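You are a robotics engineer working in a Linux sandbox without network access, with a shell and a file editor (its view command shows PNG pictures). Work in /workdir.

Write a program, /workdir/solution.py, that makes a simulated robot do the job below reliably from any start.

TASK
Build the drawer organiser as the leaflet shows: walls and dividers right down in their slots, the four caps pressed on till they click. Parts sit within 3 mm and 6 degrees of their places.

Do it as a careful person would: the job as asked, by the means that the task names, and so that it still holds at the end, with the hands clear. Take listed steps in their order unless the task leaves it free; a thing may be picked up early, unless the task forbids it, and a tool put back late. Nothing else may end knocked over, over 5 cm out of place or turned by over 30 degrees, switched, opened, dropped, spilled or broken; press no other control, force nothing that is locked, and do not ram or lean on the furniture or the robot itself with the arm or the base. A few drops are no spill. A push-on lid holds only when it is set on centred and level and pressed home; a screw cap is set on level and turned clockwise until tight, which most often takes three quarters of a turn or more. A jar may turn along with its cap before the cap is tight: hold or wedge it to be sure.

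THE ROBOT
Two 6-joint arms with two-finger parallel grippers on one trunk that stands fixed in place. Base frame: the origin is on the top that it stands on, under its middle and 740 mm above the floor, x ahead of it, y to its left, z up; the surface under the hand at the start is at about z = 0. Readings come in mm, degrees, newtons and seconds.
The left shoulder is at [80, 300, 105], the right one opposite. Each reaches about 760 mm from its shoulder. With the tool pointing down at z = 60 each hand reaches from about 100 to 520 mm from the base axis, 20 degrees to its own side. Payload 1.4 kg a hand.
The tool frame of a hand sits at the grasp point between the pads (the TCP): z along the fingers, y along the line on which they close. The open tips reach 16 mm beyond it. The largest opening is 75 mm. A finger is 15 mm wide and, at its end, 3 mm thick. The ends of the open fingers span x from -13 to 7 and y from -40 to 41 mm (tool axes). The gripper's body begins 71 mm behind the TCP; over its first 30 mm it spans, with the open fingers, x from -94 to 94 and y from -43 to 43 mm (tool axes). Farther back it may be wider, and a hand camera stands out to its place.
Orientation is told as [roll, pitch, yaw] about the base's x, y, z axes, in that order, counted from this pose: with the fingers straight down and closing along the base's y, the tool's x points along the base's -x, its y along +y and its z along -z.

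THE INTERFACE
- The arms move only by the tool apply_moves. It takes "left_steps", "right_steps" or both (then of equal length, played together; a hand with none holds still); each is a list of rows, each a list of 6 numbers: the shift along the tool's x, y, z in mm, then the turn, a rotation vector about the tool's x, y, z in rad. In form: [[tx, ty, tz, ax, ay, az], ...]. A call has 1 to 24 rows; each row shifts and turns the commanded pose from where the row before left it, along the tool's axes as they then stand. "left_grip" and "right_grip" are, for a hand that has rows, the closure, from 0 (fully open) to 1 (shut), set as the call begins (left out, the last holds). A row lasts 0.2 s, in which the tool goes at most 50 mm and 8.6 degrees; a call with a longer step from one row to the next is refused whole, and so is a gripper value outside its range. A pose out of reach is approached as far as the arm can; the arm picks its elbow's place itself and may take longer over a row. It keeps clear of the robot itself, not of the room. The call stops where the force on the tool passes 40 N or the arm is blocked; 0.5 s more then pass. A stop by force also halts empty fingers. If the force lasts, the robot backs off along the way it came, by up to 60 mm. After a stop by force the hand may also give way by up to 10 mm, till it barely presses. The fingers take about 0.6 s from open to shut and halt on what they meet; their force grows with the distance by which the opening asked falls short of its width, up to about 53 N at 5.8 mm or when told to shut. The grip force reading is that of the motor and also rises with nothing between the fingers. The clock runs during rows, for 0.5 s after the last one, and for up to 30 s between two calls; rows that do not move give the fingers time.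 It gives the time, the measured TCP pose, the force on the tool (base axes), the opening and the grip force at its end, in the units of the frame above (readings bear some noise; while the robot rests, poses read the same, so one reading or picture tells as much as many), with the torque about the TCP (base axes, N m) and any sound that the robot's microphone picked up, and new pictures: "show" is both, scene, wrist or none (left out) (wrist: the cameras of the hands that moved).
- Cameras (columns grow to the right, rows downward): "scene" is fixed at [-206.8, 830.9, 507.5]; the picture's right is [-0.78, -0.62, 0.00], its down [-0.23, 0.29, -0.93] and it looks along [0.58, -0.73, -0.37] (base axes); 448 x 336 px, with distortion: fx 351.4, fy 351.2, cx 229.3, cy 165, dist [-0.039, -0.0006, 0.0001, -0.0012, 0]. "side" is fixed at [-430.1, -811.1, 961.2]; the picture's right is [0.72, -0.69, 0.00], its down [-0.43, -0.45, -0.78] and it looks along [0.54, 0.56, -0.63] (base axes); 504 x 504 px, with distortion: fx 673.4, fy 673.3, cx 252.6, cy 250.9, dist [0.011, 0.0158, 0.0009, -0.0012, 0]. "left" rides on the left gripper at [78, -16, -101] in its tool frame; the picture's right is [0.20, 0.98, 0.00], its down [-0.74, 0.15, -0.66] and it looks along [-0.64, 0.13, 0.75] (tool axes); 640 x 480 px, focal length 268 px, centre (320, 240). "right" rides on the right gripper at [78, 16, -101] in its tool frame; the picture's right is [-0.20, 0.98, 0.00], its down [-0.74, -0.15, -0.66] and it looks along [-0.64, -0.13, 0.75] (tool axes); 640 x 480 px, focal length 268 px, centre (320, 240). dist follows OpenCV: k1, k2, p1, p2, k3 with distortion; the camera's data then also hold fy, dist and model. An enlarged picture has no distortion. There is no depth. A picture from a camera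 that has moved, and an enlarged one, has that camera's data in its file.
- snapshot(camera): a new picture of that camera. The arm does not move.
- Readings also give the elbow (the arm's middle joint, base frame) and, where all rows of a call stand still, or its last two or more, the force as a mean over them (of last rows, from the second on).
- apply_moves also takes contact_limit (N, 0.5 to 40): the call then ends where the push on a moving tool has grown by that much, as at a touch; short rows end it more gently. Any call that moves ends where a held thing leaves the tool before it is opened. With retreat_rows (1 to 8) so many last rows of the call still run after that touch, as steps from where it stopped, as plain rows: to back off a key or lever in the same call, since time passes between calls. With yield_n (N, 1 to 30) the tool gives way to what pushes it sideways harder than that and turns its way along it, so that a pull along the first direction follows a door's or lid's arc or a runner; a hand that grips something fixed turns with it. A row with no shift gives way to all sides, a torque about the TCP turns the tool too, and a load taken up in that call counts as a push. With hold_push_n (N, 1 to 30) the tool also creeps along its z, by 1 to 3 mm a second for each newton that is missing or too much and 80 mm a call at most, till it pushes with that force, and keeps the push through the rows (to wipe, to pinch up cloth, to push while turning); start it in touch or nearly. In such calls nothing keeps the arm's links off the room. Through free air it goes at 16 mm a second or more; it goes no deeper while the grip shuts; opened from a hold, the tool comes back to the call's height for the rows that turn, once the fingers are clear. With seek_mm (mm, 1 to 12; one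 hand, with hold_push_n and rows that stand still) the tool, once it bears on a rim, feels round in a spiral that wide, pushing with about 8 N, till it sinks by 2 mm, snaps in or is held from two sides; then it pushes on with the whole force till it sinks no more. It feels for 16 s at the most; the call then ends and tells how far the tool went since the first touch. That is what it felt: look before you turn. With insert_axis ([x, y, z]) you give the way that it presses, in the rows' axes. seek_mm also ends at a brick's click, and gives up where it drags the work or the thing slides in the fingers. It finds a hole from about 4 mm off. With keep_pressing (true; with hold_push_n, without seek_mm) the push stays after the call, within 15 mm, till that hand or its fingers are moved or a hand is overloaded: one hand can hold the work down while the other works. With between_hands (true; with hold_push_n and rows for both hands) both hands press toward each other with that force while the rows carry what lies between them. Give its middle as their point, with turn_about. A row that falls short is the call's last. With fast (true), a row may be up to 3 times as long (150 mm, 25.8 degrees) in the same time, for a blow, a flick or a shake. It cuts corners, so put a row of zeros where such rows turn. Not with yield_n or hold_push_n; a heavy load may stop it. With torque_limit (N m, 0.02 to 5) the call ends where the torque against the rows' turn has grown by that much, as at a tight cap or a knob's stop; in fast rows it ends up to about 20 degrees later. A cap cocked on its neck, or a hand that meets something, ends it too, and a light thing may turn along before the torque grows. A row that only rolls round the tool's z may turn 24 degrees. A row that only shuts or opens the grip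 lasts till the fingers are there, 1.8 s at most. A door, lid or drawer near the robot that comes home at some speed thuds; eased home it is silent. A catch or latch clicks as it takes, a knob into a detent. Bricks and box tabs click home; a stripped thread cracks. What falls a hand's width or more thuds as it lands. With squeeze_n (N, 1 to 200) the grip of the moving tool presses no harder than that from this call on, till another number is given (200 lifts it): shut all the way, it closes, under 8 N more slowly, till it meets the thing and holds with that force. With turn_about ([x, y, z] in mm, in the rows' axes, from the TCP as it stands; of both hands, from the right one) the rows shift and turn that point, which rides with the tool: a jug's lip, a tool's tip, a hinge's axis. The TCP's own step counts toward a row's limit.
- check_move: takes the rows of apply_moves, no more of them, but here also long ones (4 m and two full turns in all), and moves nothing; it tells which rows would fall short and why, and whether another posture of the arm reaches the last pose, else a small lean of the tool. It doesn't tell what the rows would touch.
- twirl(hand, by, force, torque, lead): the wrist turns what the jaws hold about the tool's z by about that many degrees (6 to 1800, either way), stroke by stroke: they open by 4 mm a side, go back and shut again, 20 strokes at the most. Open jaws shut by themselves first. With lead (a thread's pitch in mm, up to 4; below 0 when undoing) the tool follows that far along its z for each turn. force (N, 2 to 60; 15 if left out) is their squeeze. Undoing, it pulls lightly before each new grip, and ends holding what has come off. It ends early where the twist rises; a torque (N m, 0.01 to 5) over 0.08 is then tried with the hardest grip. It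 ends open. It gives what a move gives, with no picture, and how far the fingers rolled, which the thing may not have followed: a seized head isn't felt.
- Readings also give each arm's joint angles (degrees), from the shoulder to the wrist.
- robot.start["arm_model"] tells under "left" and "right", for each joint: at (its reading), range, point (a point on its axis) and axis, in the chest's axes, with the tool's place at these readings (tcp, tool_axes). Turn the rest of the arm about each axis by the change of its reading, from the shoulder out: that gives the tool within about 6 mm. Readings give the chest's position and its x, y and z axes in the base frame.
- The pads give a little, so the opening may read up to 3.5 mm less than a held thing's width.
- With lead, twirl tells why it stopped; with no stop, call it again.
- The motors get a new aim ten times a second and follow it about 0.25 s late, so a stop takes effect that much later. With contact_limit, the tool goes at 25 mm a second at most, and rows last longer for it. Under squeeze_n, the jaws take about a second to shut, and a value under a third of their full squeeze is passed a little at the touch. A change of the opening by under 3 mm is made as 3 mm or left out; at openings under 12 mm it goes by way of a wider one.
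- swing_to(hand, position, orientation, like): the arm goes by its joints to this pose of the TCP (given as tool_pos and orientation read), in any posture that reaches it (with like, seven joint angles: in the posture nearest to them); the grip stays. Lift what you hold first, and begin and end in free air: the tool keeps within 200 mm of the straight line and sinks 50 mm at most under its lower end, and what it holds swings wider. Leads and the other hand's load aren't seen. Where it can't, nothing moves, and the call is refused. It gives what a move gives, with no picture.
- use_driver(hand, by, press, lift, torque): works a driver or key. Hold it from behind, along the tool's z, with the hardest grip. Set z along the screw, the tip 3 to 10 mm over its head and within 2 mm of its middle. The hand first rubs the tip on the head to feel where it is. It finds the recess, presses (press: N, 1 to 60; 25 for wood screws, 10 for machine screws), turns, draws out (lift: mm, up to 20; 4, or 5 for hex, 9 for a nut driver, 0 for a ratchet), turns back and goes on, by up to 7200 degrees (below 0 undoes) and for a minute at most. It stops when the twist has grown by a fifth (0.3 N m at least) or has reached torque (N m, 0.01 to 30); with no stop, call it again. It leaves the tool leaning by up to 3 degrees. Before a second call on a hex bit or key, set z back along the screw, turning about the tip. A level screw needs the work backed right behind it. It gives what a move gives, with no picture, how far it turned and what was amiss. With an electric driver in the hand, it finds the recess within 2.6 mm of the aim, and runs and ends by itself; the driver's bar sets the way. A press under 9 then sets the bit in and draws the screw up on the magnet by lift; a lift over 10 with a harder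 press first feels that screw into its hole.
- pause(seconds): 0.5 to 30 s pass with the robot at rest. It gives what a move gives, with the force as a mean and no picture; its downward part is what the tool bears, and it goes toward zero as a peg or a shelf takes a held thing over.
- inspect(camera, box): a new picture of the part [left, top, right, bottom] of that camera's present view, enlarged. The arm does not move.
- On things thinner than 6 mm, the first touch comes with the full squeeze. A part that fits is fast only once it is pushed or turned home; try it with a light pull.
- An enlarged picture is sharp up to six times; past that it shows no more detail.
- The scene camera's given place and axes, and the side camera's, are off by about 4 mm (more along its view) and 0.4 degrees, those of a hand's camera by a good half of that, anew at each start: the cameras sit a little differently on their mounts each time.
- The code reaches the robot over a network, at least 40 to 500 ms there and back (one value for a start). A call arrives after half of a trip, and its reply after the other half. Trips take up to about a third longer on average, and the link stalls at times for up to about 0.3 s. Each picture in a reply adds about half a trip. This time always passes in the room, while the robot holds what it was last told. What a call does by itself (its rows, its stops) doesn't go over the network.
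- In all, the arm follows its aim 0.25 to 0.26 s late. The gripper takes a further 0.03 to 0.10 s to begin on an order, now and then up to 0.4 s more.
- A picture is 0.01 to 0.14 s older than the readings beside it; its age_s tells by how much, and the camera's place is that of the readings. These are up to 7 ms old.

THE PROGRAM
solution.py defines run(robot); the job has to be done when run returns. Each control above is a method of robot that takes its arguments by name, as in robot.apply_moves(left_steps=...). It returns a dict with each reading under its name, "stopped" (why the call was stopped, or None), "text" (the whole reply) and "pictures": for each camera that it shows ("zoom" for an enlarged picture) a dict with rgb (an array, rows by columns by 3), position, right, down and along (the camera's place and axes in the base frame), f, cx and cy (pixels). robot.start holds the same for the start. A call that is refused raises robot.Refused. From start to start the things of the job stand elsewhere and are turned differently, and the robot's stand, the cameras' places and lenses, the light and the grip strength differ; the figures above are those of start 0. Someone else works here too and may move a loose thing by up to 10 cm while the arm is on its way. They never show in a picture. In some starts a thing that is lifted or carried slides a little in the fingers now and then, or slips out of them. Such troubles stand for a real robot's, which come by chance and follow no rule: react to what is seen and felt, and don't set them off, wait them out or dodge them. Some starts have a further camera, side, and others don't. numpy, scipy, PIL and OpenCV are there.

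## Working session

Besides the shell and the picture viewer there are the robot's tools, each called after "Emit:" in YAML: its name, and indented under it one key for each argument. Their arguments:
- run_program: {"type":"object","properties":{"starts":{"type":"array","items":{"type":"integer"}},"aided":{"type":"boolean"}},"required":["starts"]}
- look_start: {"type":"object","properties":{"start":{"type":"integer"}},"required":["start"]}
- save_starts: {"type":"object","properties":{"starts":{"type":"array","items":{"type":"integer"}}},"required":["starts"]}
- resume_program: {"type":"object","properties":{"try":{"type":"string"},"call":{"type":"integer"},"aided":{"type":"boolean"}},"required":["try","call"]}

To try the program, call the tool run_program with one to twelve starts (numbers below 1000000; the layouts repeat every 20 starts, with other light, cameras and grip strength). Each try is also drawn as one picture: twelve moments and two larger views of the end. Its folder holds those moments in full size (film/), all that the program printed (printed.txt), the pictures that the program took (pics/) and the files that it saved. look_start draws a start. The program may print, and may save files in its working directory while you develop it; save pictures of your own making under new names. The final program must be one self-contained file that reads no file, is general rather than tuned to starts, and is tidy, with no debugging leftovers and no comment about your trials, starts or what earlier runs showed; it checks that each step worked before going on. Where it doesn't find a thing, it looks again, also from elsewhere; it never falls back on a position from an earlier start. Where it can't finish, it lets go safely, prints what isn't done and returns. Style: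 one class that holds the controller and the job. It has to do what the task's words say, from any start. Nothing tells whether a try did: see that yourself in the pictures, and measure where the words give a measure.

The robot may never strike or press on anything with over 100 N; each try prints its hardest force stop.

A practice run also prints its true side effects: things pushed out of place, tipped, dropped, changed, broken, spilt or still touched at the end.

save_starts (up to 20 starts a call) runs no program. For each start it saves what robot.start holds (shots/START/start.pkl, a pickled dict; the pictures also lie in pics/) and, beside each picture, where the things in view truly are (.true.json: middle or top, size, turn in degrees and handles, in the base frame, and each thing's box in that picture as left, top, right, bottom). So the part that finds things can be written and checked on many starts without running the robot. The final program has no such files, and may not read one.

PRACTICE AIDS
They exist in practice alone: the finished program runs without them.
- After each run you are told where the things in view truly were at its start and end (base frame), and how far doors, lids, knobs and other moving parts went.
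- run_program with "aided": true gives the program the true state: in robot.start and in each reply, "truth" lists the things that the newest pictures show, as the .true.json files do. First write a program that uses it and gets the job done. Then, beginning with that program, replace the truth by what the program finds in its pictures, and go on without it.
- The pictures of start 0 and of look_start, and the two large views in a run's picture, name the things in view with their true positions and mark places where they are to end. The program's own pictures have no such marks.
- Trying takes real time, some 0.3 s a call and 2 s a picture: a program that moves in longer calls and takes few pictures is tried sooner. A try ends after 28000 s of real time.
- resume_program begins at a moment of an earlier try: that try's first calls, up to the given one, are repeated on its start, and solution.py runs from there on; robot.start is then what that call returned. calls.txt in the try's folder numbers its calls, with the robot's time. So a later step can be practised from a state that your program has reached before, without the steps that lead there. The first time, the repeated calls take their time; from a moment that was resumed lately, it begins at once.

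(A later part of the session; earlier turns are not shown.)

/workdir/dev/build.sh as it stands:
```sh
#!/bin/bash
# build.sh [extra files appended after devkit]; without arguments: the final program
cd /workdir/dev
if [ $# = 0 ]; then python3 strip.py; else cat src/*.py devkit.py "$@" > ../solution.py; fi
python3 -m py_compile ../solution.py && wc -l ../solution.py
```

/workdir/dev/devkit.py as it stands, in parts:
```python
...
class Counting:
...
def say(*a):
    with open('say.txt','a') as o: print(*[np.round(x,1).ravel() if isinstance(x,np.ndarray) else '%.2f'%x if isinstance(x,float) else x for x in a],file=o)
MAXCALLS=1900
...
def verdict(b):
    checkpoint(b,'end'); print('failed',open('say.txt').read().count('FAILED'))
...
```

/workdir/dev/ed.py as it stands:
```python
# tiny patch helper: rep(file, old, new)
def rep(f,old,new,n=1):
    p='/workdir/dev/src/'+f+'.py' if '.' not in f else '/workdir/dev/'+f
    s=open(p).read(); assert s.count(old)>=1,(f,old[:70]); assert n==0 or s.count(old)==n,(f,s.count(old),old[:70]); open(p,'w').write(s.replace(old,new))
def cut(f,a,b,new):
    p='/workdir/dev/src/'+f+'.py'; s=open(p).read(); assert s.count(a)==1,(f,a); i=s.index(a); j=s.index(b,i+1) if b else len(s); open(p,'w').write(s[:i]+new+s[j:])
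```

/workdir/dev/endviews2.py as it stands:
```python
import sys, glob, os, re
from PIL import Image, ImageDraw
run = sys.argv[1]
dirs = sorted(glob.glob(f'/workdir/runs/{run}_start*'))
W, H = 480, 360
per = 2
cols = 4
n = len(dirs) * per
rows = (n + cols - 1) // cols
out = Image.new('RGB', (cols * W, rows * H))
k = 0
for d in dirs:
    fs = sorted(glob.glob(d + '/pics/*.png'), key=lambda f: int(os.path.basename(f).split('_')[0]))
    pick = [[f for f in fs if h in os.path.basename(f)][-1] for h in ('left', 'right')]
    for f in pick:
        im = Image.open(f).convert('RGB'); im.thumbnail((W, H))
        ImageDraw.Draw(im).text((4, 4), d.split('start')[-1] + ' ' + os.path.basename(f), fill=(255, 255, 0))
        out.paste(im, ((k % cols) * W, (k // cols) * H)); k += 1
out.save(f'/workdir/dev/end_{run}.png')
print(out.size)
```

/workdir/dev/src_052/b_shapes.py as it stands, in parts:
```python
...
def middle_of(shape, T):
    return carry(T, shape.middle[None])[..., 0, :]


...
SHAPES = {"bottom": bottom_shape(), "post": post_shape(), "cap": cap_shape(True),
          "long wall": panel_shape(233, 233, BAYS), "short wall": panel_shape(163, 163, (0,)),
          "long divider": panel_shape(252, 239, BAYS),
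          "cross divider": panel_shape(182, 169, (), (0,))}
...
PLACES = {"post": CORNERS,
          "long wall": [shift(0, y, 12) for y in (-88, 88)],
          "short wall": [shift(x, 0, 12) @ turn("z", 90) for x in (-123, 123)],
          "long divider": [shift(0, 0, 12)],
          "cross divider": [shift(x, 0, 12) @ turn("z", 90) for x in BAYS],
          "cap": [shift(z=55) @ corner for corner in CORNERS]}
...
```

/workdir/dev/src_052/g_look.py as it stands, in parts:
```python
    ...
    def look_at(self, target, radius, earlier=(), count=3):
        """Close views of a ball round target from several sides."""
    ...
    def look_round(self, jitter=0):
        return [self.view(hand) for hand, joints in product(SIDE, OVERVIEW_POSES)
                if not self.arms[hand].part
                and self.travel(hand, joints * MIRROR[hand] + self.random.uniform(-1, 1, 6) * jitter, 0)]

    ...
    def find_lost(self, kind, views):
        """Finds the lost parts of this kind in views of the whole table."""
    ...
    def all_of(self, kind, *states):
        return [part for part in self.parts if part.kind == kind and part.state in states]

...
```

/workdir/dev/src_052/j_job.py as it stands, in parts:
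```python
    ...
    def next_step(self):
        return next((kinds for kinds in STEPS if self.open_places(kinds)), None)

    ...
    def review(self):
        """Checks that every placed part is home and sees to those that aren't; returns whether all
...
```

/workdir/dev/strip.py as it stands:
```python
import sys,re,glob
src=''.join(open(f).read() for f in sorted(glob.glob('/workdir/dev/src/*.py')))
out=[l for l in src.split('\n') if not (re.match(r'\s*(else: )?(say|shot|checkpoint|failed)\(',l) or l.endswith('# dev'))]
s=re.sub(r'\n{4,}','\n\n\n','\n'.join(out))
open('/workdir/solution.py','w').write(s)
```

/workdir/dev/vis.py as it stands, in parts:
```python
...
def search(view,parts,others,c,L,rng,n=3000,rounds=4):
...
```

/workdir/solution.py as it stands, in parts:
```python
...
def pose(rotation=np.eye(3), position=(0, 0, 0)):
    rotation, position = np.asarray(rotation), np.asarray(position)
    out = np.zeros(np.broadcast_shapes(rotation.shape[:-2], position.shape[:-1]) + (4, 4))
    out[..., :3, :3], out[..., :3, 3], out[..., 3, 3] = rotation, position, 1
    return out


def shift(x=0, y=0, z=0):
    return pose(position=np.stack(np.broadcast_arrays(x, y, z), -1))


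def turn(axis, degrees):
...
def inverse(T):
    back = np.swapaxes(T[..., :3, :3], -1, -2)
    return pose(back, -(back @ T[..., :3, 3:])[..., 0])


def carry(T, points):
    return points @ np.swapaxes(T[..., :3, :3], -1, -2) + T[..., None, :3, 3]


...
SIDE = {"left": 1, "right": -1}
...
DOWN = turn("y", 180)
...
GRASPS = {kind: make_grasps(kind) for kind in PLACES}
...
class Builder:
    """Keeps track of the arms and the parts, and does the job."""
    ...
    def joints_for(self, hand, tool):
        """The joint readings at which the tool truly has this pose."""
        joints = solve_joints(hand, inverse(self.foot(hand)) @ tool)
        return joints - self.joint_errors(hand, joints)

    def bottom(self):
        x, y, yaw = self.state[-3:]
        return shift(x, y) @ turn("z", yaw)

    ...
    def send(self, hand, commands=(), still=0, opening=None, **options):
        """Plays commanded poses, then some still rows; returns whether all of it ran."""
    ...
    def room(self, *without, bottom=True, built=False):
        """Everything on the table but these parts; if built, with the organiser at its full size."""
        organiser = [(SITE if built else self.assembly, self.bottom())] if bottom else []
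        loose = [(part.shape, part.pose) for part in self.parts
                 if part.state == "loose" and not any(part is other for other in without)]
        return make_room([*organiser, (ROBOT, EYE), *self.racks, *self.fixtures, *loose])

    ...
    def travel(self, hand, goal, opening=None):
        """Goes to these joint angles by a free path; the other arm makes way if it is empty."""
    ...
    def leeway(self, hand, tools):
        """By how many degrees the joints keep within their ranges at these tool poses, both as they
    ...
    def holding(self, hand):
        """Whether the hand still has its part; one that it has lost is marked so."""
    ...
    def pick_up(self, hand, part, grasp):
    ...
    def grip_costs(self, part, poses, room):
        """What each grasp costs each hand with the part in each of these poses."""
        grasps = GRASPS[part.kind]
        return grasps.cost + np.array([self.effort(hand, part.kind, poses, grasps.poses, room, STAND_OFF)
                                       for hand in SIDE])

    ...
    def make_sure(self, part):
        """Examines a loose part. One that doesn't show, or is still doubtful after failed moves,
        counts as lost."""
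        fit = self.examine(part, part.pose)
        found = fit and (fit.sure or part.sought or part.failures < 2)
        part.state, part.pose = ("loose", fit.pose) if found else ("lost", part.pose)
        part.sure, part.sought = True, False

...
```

```bash
cd /workdir/dev; cat src/e_state.py; cat main.py inject.py drops.py
```

```text
def make_part(kind, T, state="loose"):
    """state is loose, held, placed or lost; hold is the part's pose in the tool's frame, and
    place that in the bottom's."""
    return Record(kind=kind, shape=SHAPES[kind], pose=T, state=state, hold=None, place=None,
                  sure=True, checked=False, sought=False, clicked=False, failures=0, pushes=0)


class Builder:
    """Keeps track of the arms and the parts, and does the job."""

    def __init__(self, robot):
        self.robot = robot
        self.random = np.random.default_rng(0)
        self.arms = {}
        for index, hand in enumerate(SIDE):
            reading = tool_reading(robot.start, hand)
            joints = solve_joints(hand, reading)
            self.arms[hand] = Record(command=reading, home=joints, joints=joints, play=np.zeros(6),
                                     opening=robot.start[hand + "_grip_width"], tint=None, part=None,
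                                     slots=np.arange(36) + 36 * index, setbacks=[], way_back=[])
        # The filter's state: both arms' calibrations, then the bottom's x, y and yaw.
        self.state = np.zeros(75)
        self.doubt = np.diag(np.r_[ARM_DOUBT, ARM_DOUBT, 0, 0, 0] ** 2)
        self.parts = []
        self.racks = []
        self.fixtures = []
        self.assembly = SHAPES["bottom"]
        self.aim = None
        self.shaken = False
        self.snaps = 0

    # -----------------------------------------------------------------------------------------
    # Where the hands truly are

    def joint_errors(self, hand, joints):
        arm = self.arms[hand]
        state = self.state[arm.slots]
        return (state[OFFSET] + state[SAG] * weight_levers(hand, joints) + state[PLAY] * arm.play
                + state[LOCAL])

    def foot(self, hand):
        state = self.state[self.arms[hand].slots][FOOT]
        return twist(state * [1, 1, 1, RAD, RAD, RAD], np.array([60, 300 * SIDE[hand], 0]))

    def frames(self, hand, joints=None):
        joints = self.arms[hand].joints if joints is None else joints
        foot = self.foot(hand)
        return [foot @ frame for frame in links(hand, joints + self.joint_errors(hand, joints))]

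    def tool(self, hand, joints=None):
        return self.frames(hand, joints)[-1]

    def mount(self, hand):
        return CAMERA[hand] @ twist(self.state[self.arms[hand].slots][MOUNT] * [1, 1, 1, RAD, RAD, RAD])

    def joints_for(self, hand, tool):
        """The joint readings at which the tool truly has this pose."""
        joints = solve_joints(hand, inverse(self.foot(hand)) @ tool)
        return joints - self.joint_errors(hand, joints)

    def bottom(self):
        x, y, yaw = self.state[-3:]
        return shift(x, y) @ turn("z", yaw)

    def note_joints(self, hand, joints):
        """Follows the backlash, and lets the local part of the calibration fade with travel."""
        arm = self.arms[hand]
        travel, arm.joints = joints - arm.joints, joints
        arm.play = np.clip(arm.play + travel / .1, -1, 1)
        slots, fade = arm.slots[LOCAL], np.exp(-np.abs(travel) / 8)
        self.state[slots] *= fade
        self.doubt[slots] *= fade[:, None]
        self.doubt[:, slots] *= fade
        self.doubt[slots, slots] += (1 - fade ** 2) * ARM_DOUBT[LOCAL] ** 2

    def unsettle(self, distance, degrees):
        """Allows for the bottom having been moved."""
        self.doubt[-3:, -3:] += np.diag([distance, distance, degrees]) ** 2

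    def sensitivity(self, hand):
        """How the bottom seems to twist about its middle, seen from this hand, per unit of state."""
        arm, frames = self.arms[hand], self.frames(hand)
        middle = middle_of(self.assembly, self.bottom())
        joints = jacobian(frames, middle)
        out = np.zeros((6, len(self.state)))
        out[:, arm.slots] = -np.hstack([
            joints, joints * weight_levers(hand, arm.joints), joints * arm.play, joints,
            screws(frames[-1] @ self.mount(hand), middle), screws(shift(60, 300 * SIDE[hand]), middle)])
        out[:, -3:] = screws(shift(*self.state[-3:-1]), middle)[:, [0, 1, 5]]
        return out, middle

    def calibrate(self, views):
        """Updates the filter from views of the assembly, all taken where one hand now stands;
        returns whether it shows in them."""
        hand = views[0].hand
        slope, middle = self.sensitivity(hand)
        floor = doubts(.1, .1, .1, .02, .02, .02) ** 2
        spread = np.linalg.cholesky(slope @ self.doubt @ slope.T + floor)
        start, size = self.bottom(), norm(norm(spread[:3])) + 150 * norm(norm(spread[3:]))
        if size > 4:
            trials = twist(self.random.normal(size=(3000, 6)) @ spread.T, middle) @ start
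            start = climb(lambda poses, slack: support(views, self.assembly, poses, slack),
                          trials, self.assembly.middle, spread / 2, size / 5, brood=100, rounds=8)[0][0]
        fit = max((refine(views, self.assembly, start, spread, self.in_hands(), reaches)
                   for reaches in ((6, 4, 3, 2, 2), (14, 10, 7, 5, 3, 2, 2))), key=lambda fit: fit.quality)
        say("calibrate", hand, float(fit.quality), fit.count)
        if fit.count < 25 or fit.quality < .4:
            return False
        seen = inverse(views[0].pose) @ fit.pose
        weight = np.linalg.solve(np.eye(6) + fit.information @ floor, fit.information)
        before, mounts = self.state.copy(), {hand: self.mount(hand) for hand in SIDE}
        for _ in range(3):
            slope, middle = self.sensitivity(hand)
            miss = untwist(self.tool(hand) @ self.mount(hand) @ seen @ inverse(self.bottom()), middle)
            gain = self.doubt @ slope.T @ np.linalg.solve(
                np.eye(6) + weight @ slope @ self.doubt @ slope.T, weight)
            self.state = before + gain @ (miss + slope @ (self.state - before))
        self.doubt = self.doubt - gain @ slope @ self.doubt
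        self.doubt = (self.doubt + self.doubt.T) / 2
        for view in views:
            view.pose = self.camera(hand)
        for hand, arm in self.arms.items():
            if arm.part:
                arm.part.hold = self.mount(hand) @ inverse(mounts[hand]) @ arm.part.hold
        return True

    def in_hands(self):
        return [(arm.part.shape, self.tool(hand) @ arm.part.hold)
                for hand, arm in self.arms.items() if arm.part]

    def spot_bottom(self, view):
        """A rough pose of the bottom from its colour, or None."""
        colours = chroma(view)
        ground = on_level(view, np.dstack(np.meshgrid(range(640), range(480))), 12)
        area = (view.free > 0) & (np.abs(ground[..., :2] - [380, -50]) < [280, 380]).all(-1)
        wood = np.percentile(colours[area], 40, axis=0)
        colours -= wood
        mask = np.uint8(area & (colours[..., 1] > .25) & (np.abs(colours[..., 0] + .15) < .4))
        count, labels, stats, _ = cv2.connectedComponentsWithStats(
            cv2.morphologyEx(mask, cv2.MORPH_OPEN, np.ones((9, 9))))
        if count < 2 or stats[1:, 4].max() < 6000:
            return None
        mask = labels == 1 + stats[1:, 4].argmax()
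        layer = soften(view, mask, 4)
        rim = SHAPES["bottom"].points[:240:3] * [1, 1, 0] + [0, 0, 12]
        x, y = (ground[mask][:, :2].mean(0) + self.random.normal(size=(3000, 2)) * 40).T
        poses, scores = climb(
            lambda poses, _: cover([view], [layer], rim * [.9, .87, 1], poses)
            - cover([view], [layer], rim * [1.1, 1.13, 1], poses),
            shift(x, y) @ turn("z", self.random.uniform(-90, 90, 3000)),
            np.zeros(3), doubts(15, 15, 0, 0, 0, 6), 0)
        return poses[0] if scores[0] > .45 else None

    def place_bottom(self, hand, T):
        """Starts the bottom's pose afresh from where this hand sees it."""
        self.state[-3:] = T[0, 3], T[1, 3], np.degrees(np.arctan2(T[1, 0], T[0, 0]))
        slope = self.sensitivity(hand)[0][[0, 1, 5]]
        follow = np.eye(len(self.state))
        follow[-3:] = np.c_[-np.linalg.solve(slope[:, -3:], slope[:, :-3]), np.zeros((3, 3))]
        self.doubt = follow @ self.doubt @ follow.T
        self.unsettle(5, 2)
def run(robot):
    b=Builder(Counting(robot))
    b.random=np.random.default_rng(int(os.getcwd().split('start')[-1]))
    try: b.run()
    finally: verdict(b)
def run(robot):
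    global judge
    start=int(os.getcwd().split('start')[-1])
    b=Builder(Counting(robot)); b.random=np.random.default_rng(start)
    mode=INJECT.get(start,''); say('MODE',mode)
    FLIP=ways_round(SHAPES['cap'],(0,))[1]; done=[]
    advance=Builder.advance; check_hold=Builder.check_hold; press_cap=Builder.press_cap
    def adv(s,kinds):
        if kinds==('cap',) or list(kinds)==['cap']:
            if mode in('hand','seat') and not done:
                caps=[c for c in s.all_of('cap','loose') if c.sure and not s.in_rack(c)] or s.all_of('cap','loose')
                tilt=[c for c in s.all_of('cap','loose') if c.sure and .3<c.pose[2,2]<.95] or caps
                c=tilt[0]; c.pose=c.pose@FLIP; c.blind=mode=='seat'; done.append(c); say('INJECTED',c.pose[:3,3],c.pose[:3,2])
        return advance(s,kinds)
    def ch(s,hand,w):
        global judge
        part=s.arms[hand].part; real=judge
        if getattr(part,'blind',False): judge=lambda *a:Record(evidence=0)
        try: return check_hold(s,hand,w)
        finally: judge=real
    def pc(s,cap):
        cap.blind=False
        if mode=='soft' and cap.pushes==0 and len(done)<2: done.append(cap); cap.pushes+=1; say('SKIPPED PRESS'); return
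        return press_cap(s,cap)
    Builder.advance,Builder.check_hold,Builder.press_cap=adv,ch,pc
    try: b.run()
    finally: verdict(b)
INJECT={290:'',310:'seat',330:'hand',300:'seat',301:'seat',302:'hand',303:'soft',306:'seat',308:'soft',316:'seat'}
MAXFAIL=14; MAXCALLS=2300
# practice only: opens the gripper once in mid-carry to exercise the recovery
DROPS={180:('long wall',1,.45),182:('long wall',2,1.),195:('short wall',1,.6),197:('short wall',2,1.),
       181:('long divider',1,.55),183:('long divider',1,.93),184:('cross divider',1,.6),185:('cross divider',2,.92),
       186:('cap',2,1.),187:('post',3,1.)}
START=int(os.getcwd().split('start')[-1]); SEEN=[]
_bring=Builder.bring
def bring(s,hand,T,spare=0):
    kind,nth,share=DROPS.get(START,(None,0,0)); part=s.arms[hand].part
    if part.kind==kind and s.over_bottom(T[:3,3]) and not any(p is part for p in SEEN):
        SEEN.append(part)
        if len(SEEN)==nth:
            path=s.route(hand,s.joints_for(hand,shift(z=12)@T@inverse(part.hold)),s.arms[hand].opening)
            if path is not None:
                s.rest(OTHER[hand]); n=max(1,int(share*len(path))); s.send_joints(hand,np.vstack([path[:n:3],path[n-1]]))
                say('INJECT',s.robot.n,kind,middle_of(part.shape,s.whereabouts(part)))
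                s.send(hand,still=3,opening=s.arms[hand].opening+14); s.send(hand,still=3,opening=0)
                return s.holding(hand) and False
    return _bring(s,hand,T,spare)
Builder.bring=bring
```

```bash
cd /workdir/runs; ls -d 0{36,37,41,43,44,45,46,47,51}_start*/say.txt 2>/dev/null | wc -l; for f in 0{36,37,41,43,44,45,46,47,51}_start*/say.txt; do awk -v f=${f%/say.txt} '/^PLAN|^ASIDE/{p=$0} /^LOST/{print f": "substr(p,1,95)"  || "$0}' $f; done 2>/dev/null | cut -c1-190; cd ../dev; sed -n 60,199p src/f_motion.py
```

```text
69
037_start163: PLAN 188 post held [396. 351.  19.] -> [123.  88.] left set down 5.86 t8 cpu35 mb399  || LOST post 0.00 [198.3  53.4  78.7]
037_start172: PLAN 556 cross divider loose [ 257. -347.   10.] -> [-16.   0.] right put 1.58 t24 cpu65 mb402  || LOST cross divider 0.00 [ 256.  -346.5   73.7]
043_start231: PLAN 305 post held [364. 278.  28.] -> [123.  88.] left hand over 10.72 t9 cpu50 mb401  || LOST post 0.00 [376.3 237.3  93.6]
043_start249: PLAN 457 long wall loose [284. 260.   9.] -> [  0. -88.] left put 1.53 t14 cpu61 mb405  || LOST long wall 0.00 [283.8 258.3  71.1]
051_start302: PLAN 589 long wall held [294. 354.   9.] -> [ 0. 88.] left put 0.90 t18 cpu52 mb402  || LOST long wall 0.00 [295.9 335.2 127.5]
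051_start302: PLAN 791 long divider loose [340. 354.   9.] -> [0. 0.] left put 1.61 t23 cpu70 mb450  || LOST long divider 0.00 [341.1 354.1  72.1]
        """How far points, given in the tool's frame, are from where the pose goal puts them."""
        return carry(self.tool(hand), points) - carry(goal, points)

    def settle(self, hand, goal, points, sideways=.5, upright=1.5, tries=5):
        """Works against the joints' friction until the points are near enough to their aims."""
        arm = self.arms[hand]
        for _ in range(tries):
            miss = self.miss(hand, goal, points)
            if norm(miss[:, :2]).max() < sideways and np.abs(miss[:, 2]).max() < upright:
                return True
            aim = self.joints_for(hand, goal)
            lead = np.clip(solve_joints(hand, arm.command) - arm.joints, -.8, .8)
            way = np.sign(aim - arm.joints) * (np.abs(aim - arm.joints) > .12)
            lead += way * np.maximum(0, FRICTION / 2 - way * lead)
            if not self.send_joints(hand, [aim + lead]):
                break
        return False

    def room(self, *without, bottom=True, built=False):
        """Everything on the table but these parts; if built, with the organiser at its full size."""
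        organiser = [(SITE if built else self.assembly, self.bottom())] if bottom else []
        loose = [(part.shape, part.pose) for part in self.parts
                 if part.state == "loose" and not any(part is other for other in without)]
        return make_room([*organiser, (ROBOT, EYE), *self.racks, *self.fixtures, *loose])

    def bulk(self, hand, opening):
        """Spheres round the hand and what it holds."""
        spheres, part = hand_spheres(hand, opening), self.arms[hand].part
        if part:
            points = carry(part.hold, part.shape.points[::2])
            spheres = np.vstack([spheres, np.c_[points, np.ones(len(points))]])
        return spheres

    def body(self, hand, bare=False):
        """Spheres round this arm's links and hand as they stand and, unless bare, what it holds."""
        frames = self.frames(hand)
        corners = np.array([frame[:3, 3] for frame in frames[1:5]])
        bones = np.linspace(corners[:-1], corners[1:], 7).reshape(-1, 3)
        spheres = (hand_spheres if bare else self.bulk)(hand, self.arms[hand].opening)
        return np.vstack([np.c_[bones, np.full(len(bones), 42)],
                          np.c_[carry(frames[-1], spheres[:, :3]), spheres[:, 3]]])

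    def ways(self, hand, goal):
        """Paths of joint angles to goal, the plainest first: they leave and arrive from above or
        along the fingers, go back by the way that the arm came, or make random detours."""
        arm, raised, back = self.arms[hand], np.outer((0, 7, 15, 26), -np.eye(6)[1]), shift(z=(-50, -110))
        starts, goals = (np.vstack([end + raised, solve_joints(hand, links(hand, end)[-1] @ back)])
                         for end in (arm.joints, goal))
        plans = [[starts[a], goals[b]] for a, b in sorted(product(range(6), repeat=2), key=sum)]
        plans += [[*arm.way_back, end] for end in goals]
        for scatter in self.random.uniform(1, 3, 150):
            a, b = (self.random.choice(ends[1:]) + self.random.normal(size=6) * [2, 3, 5, 5, 3, 3] * scatter
                    for ends in (starts, goals))
            between = (a + b) / 2 + self.random.normal(size=6) * [12, 8, 12, 12, 12, 25] + raised[1]
            plans.append([a, between, b])
        for plan in plans:
            path = [arm.joints]
            for corner in (*np.clip(plan, JOINT_LOW, JOINT_HIGH), goal):
                step = corner - path[-1]
                count = int(np.abs(step * [1.6, 1.6, 1.3, 1, 1, .7]).max() / 1.5) + 1
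                path.extend(path[-1] + np.outer(np.arange(1, count + 1) / count, step))
            yield np.array(path[1:])

    def route(self, hand, goal, opening):
        """A path to goal that keeps clear of everything known and that the robot allows, or None."""
        start, room, other = self.arms[hand].joints, self.room(), self.body(OTHER[hand])
        spheres = self.bulk(hand, max(opening, self.arms[hand].opening))
        errors, foot = self.joint_errors(hand, goal), self.foot(hand)
        wrist = np.array([(0, 0, z, 45) for z in (0, 40, 80)])
        forearm = np.array([(0, 0, z, 42) for z in np.linspace(0, FOREARM, 7)])

        def gaps(joints):
            frames = links(hand, joints + errors)
            tools = foot @ frames[-1]
            return tools, np.c_[
                (carry(tools, spheres[:, :3])[..., 2] - spheres[:, 3]).min(1),
                np.minimum(clearance(room, tools, spheres, enough=20),
                           clearance(room, foot @ frames[4], wrist, enough=20)),
                np.minimum(sphere_gaps(other, tools, spheres), sphere_gaps(other, foot @ frames[2], forearm)),
                unfolded(hand, frames[-1])]

        def free(path, floor):
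            """Near its ends, a path may be as tight as they are."""
            tools, gap = gaps(path)
            away = norm(tools[:, None, :3, 3] - ends[:, :3, 3]) + 2 * angle_between(tools[:, None], ends)
            tight = end_gaps - 1.5 + np.maximum(away - 60, 0)[..., None] * [.4, .2, .2, .2]
            return (gap >= np.minimum([floor, 16, 16, 10], tight.min(1))).all()

        ends, end_gaps = gaps(np.array([start, goal]))
        paths = (path for floor in (CLUTTER + 18, 0) for path in self.ways(hand, goal)
                 if free(path[::6], floor) and free(path, floor))
        path = next((path for path in islice(paths, 60) if self.allowed(hand, path)), None)
        if path is None: say("NO ROUTE", self.robot.n, hand, start, goal, end_gaps)  # dev
        return path

    def travel(self, hand, goal, opening=None):
        """Goes to these joint angles by a free path; the other arm makes way if it is empty."""
        arm, other = self.arms[hand], OTHER[hand]
        if np.abs(goal - REST * MIRROR[hand]).max() > 1 and not self.arms[other].part:
            if not self.rest(other) and self.rest(hand):
                self.rest(other)
        leeway = self.leeway(hand, self.tool(hand, goal))
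        path = self.route(hand, goal, opening or arm.opening) if leeway > -1 else None
        if path is None:
            arm.setbacks.append(self.tool(hand, goal))
            return False
        arm.way_back, marks = path[:len(path) // 2:-8], [0]
        for index in range(len(path)):
            ramp = min(len(marks), 1 + (len(path) - index) // 3, 5)
            if index - marks[-1] >= ramp or index == len(path) - 1:
                marks.append(index)
        # Fingers that still reach round something don't move until they are away from it.
        late = opening is not None and any(
            clearance(self.room(), self.tool(hand)[None], hand_spheres(hand, width))[0] < 6
            for width in (opening, arm.opening))
        if not self.send_joints(hand, path[marks[1:]], still=1, opening=None if late else opening):
            return False
        if late:
            self.send(hand, still=3, opening=opening)
        # Clear of their stops, what the joints miss by beyond friction is an error in the reckoned command.
        if leeway > 4:
            arm.command = links(hand, arm.joints - .85 * np.clip(arm.joints - goal, -.7, .7))[-1]
        return True

    def rest(self, hand):
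        """Takes the arm out of the way; returns whether it is."""
        goal = REST * MIRROR[hand]
        return np.abs(self.arms[hand].joints - goal).max() < 3 or self.travel(hand, goal)

    def press(self, hand, stages, point, **options):
        """Goes through stages of (pose, force, rows), leaning on the soft joints so as to push
        down with each force at point, which is given in the tool's frame."""
        path = [solve_joints(hand, self.arms[hand].command)]
        for goal, force, rows in stages:
            aim = self.joints_for(hand, goal)
            aim += FRICTION * np.tanh((aim - self.arms[hand].joints) / .3)
            levers = jacobian(self.frames(hand, aim), carry(goal, point[None])[0])[:3] / RAD / 1000
            step = aim + levers[2] * -force / STIFFNESS - path[-1]
            path.extend(path[-1] + np.outer(np.arange(1, rows + 1) / rows, step))
        return self.send_joints(hand, path[1:], **options)
```

```bash
cd /workdir/dev && python3 - <<'E'
from ed import rep
rep('j_job','''    def look_again(self, kind):
''','''    def search(self, kind):
        """Looks for the lost parts of this kind all over the table, and closely where one last was."""
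        below = middle_of(SHAPES[kind], self.all_of(kind, "lost")[0].pose) * [1, 1, 0] + [0, 0, 30]
        self.find_lost(kind, self.look_round(5) + self.look_at(below, 130, count=4))

    def look_again(self, kind):
''')
rep('j_job','''            below = middle_of(SHAPES[kind], lost[0].pose) * [1, 1, 0] + [0, 0, 30]
            self.find_lost(kind, self.look_round(5) + self.look_at(below, 130, count=4))
''','''            self.search(kind)
''')
rep('j_job','''                self.review()
        raise''','''                self.review()
                # A lost part that is needed only later may lie in the way now.
                for kind in PLACES:
                    if kind not in self.next_step() and self.all_of(kind, "lost"):
                        self.search(kind)
        raise''')
E
cat devkit.py | head -90; grep -n "^STEPS\|^PLACES" -A3 src/*.py | head -30
```

```text
# ======================================= dev only
import pickle, time, os, resource
np.set_printoptions(precision=2,suppress=True,linewidth=190); cv2.setNumThreads(1)
class Counting:
    def __init__(s,r): s.r=r; s.n=0; s.start=r.start; s.Refused=r.Refused; s.truth=r.start.get('truth'); s.log=[]
    def __getattr__(s,name):
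        def f(**k):
            s.n+=1; r=getattr(s.r,name)(**k); s.truth=r.get('truth') or s.truth
            if name=='check_move':
                open('log.txt','a').write('%d check %s\n'%(s.n,r['text'][:150])); return r
            with open('log.txt','a') as o:
                hs=[h for h in SIDE if h+'_steps' in k]
                o.write('%d %s '%(s.n,name)+' '.join('%s rows %d pos %s F %s M %s w %s J %s'%(h,len(k[h+'_steps']),r[h+'_tool_pos'],r[h+'_force'],r[h+'_moment'],r[h+'_grip_width'],r[h+'_joint angles']) for h in hs)+' '+' / '.join(l for l in r['text'].split('\n') if not l.startswith(('left_','right_','chest','time','truth')))[:300]+'\n')
            if r.get('stopped'): say('[%d] STOP'%s.n,r['stopped'])
            for l in r['text'].split('\n'):
                if 'sound' in l or 'hear' in l: say('[%d]'%s.n,l)
            return r
        return f
def canvas(v,k=1,g=.7): return cv2.resize(np.uint8(255*np.clip(v.image[...,::-1]/255.,0,1)**g),None,fx=k,fy=k,interpolation=cv2.INTER_CUBIC)
def overlay(v,pieces,col=(0,255,0),r=5):
    img=canvas(v)
    for i,(sh,T) in enumerate(pieces):
        ix=visible_edges(v,sh,T,pieces[:i]+pieces[i+1:])
        for u in project(v,carry(T,sh.points[ix]))[0]: cv2.circle(img,tuple(np.int32(u*8)),r,col,-1,cv2.LINE_AA,3)
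    return img
def deg(x): return np.r_[x[:3],x[3:]/RAD]
T0=time.time(); CKS=set()
def clock(): return 't%.0f cpu%.0f mb%d'%((time.time()-T0)/60,time.process_time(),resource.getrusage(resource.RUSAGE_SELF).ru_maxrss/1024)
def say(*a):
    with open('say.txt','a') as o: print(*[np.round(x,1).ravel() if isinstance(x,np.ndarray) else '%.2f'%x if isinstance(x,float) else x for x in a],file=o)
MAXCALLS=1900
def checkpoint(b,name):
    if b.robot.n>MAXCALLS and name!='end': raise RuntimeError('too many calls (dev)')
    if name in CKS: return
    CKS.add(name); pickle.dump(({k:v for k,v in b.__dict__.items() if k not in('robot','reply')},b.robot.n),open(f'ck_{name}.pkl','wb')); say('checkpoint',name,b.robot.n,clock())
def restore(b,path):
    d,n=pickle.load(open(path,'rb')); b.__dict__.update(d); b.robot.n=n
def verdict(b):
    checkpoint(b,'end'); print('failed',open('say.txt').read().count('FAILED'))
def pack(v):
    d={k:x for k,x in vars(v).items() if k not in('image','distances','gold','free','between')}
    d.update({k:cv2.imencode('.png',np.uint8(np.clip(getattr(v,k)+.5*(k=='image'),0,255)))[1] for k in('image','free','between')}); return d
def shot(b,vs,pieces,tag,prior=None,others=()):
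    cv2.imwrite('o%04d_%s.jpg'%(b.robot.n,tag),np.hstack([overlay(v,pieces) for v in vs[-4:]]))
    kind=[k for k in SHAPES if SHAPES[k].radius==pieces[0][0].radius]
    if prior is not None: pickle.dump(dict(views=[pack(v) for v in vs],kind=kind[0],prior=prior,fit=pieces[0][1],others=[(s.boxes,s.solids,T) for s,T in others],truth=b.robot.truth,bottom=b.bottom(),tools={h:b.tool(h) for h in SIDE}),open('v%04d_%s.pkl'%(b.robot.n,tag),'wb'))
_send=Builder.send
def send(s,hand,*a,**k):
    ok=_send(s,hand,*a,**k); arm=s.arms[hand]
    with open('lag.txt','a') as o: print(s.robot.n,hand,*np.round(arm.joints,2),*np.round(solve_joints(hand,arm.command)-arm.joints,2),file=o)
    return ok
Builder.send=send
FAILS=[0]; MAXFAIL=9
def failed(b,done):
    if done: return
    say('FAILED',b.robot.n); FAILS[0]+=1
    if FAILS[0]>=MAXFAIL: raise RuntimeError('too many failures (dev)')
def resume(robot,path):
    b=Builder(Counting(robot)); restore(b,path)
    for p in b.parts: p.shape=SHAPES[p.kind]; p.__dict__.update({**vars(make_part(p.kind,p.pose)),**vars(p)})
    b.racks=[(RACKS[i][0],T) for i,(_,T) in enumerate(b.racks)]; b.assembly=joined([(SHAPES['bottom'],EYE)]+[(p.shape,p.place) for p in b.parts if p.state=='placed'])
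    Builder.get_bearings=Builder.survey=Builder.choose_direction=lambda s:0
    return b
src/b_shapes.py:184:PLACES = {"post": CORNERS,
src/b_shapes.py-185-          "long wall": [shift(0, y, 12) for y in (-88, 88)],
src/b_shapes.py-186-          "short wall": [shift(x, 0, 12) @ turn("z", 90) for x in (-123, 123)],
src/b_shapes.py-187-          "long divider": [shift(0, 0, 12)],
--
src/b_shapes.py:194:STEPS = (("post",), ("long wall", "short wall"), ("long divider",), ("cross divider",), ("cap",))
src/b_shapes.py-195-
src/b_shapes.py-196-# The heights over its seat at which a part has to find a mouth, and its lowest points.
src/b_shapes.py-197-MOUTHS = {"post": (9,), "cap": (8,), **{kind: (55, 27.5) for kind in PLACES if kind not in SMALL}}
```

```bash
cd /workdir/dev && cat > inject2.py <<'E'
INJECT={380:'post',381:'post',382:'post',384:'post',385:'post',386:'long wall',387:'long divider',388:'cap',389:'cap'}
MAXFAIL=14; MAXCALLS=1700
def run(robot):
    start=int(os.getcwd().split('start')[-1])
    b=Builder(Counting(robot))
    if start!=363: b.random=np.random.default_rng(start)
    mode=INJECT.get(start,''); say('MODE',mode); done=[]; rng=np.random.default_rng(start)
    advance=Builder.advance
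    def adv(s,kinds):
        if kinds[0]==mode and len(done)<4 and 'ok' not in done and not any(s.holding(h) for h in SIDE):
            done.append(1); best=[]
            for c in s.all_of('cap','loose'):
                costs=s.grip_costs(c,c.pose[None],s.room(c))[:,0]
                best.append((costs.min()+rng.uniform(0,2),c,*np.unravel_index(costs.argmin(),costs.shape)))
            _,c,side,g=min(best,key=lambda t:t[0]); hand=list(SIDE)[side]
            if not c.sure: s.make_sure(c); return
            if s.pick_up(hand,c,GRASPS['cap'].poses[g]):
                for k in range(300):
                    p=carry(s.bottom(),np.array([[rng.uniform(-95,95),rng.uniform(-60,60),0]]))[0]
                    tool=shift(p[0],p[1],110)@turn('z',rng.uniform(-90,90))@turn('y',rng.uniform(-30,20))@DOWN
                    if s.leeway(hand,tool)>8 and s.travel(hand,s.joints_for(hand,tool)): break
                say('INJECT',s.robot.n,carry(inverse(s.bottom()),s.tool(hand)[None,:3,3]))
                s.send(hand,still=3,opening=s.arms[hand].opening+14); s.send(hand,still=3,opening=0); s.holding(hand); done.append('ok')
            return
        return advance(s,kinds)
    Builder.advance=adv
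    try: b.run()
    finally: verdict(b)
E
./build.sh inject2.py; python3 endviews2.py 052
```

```text
2604 ../solution.py
(1920, 1800)
```

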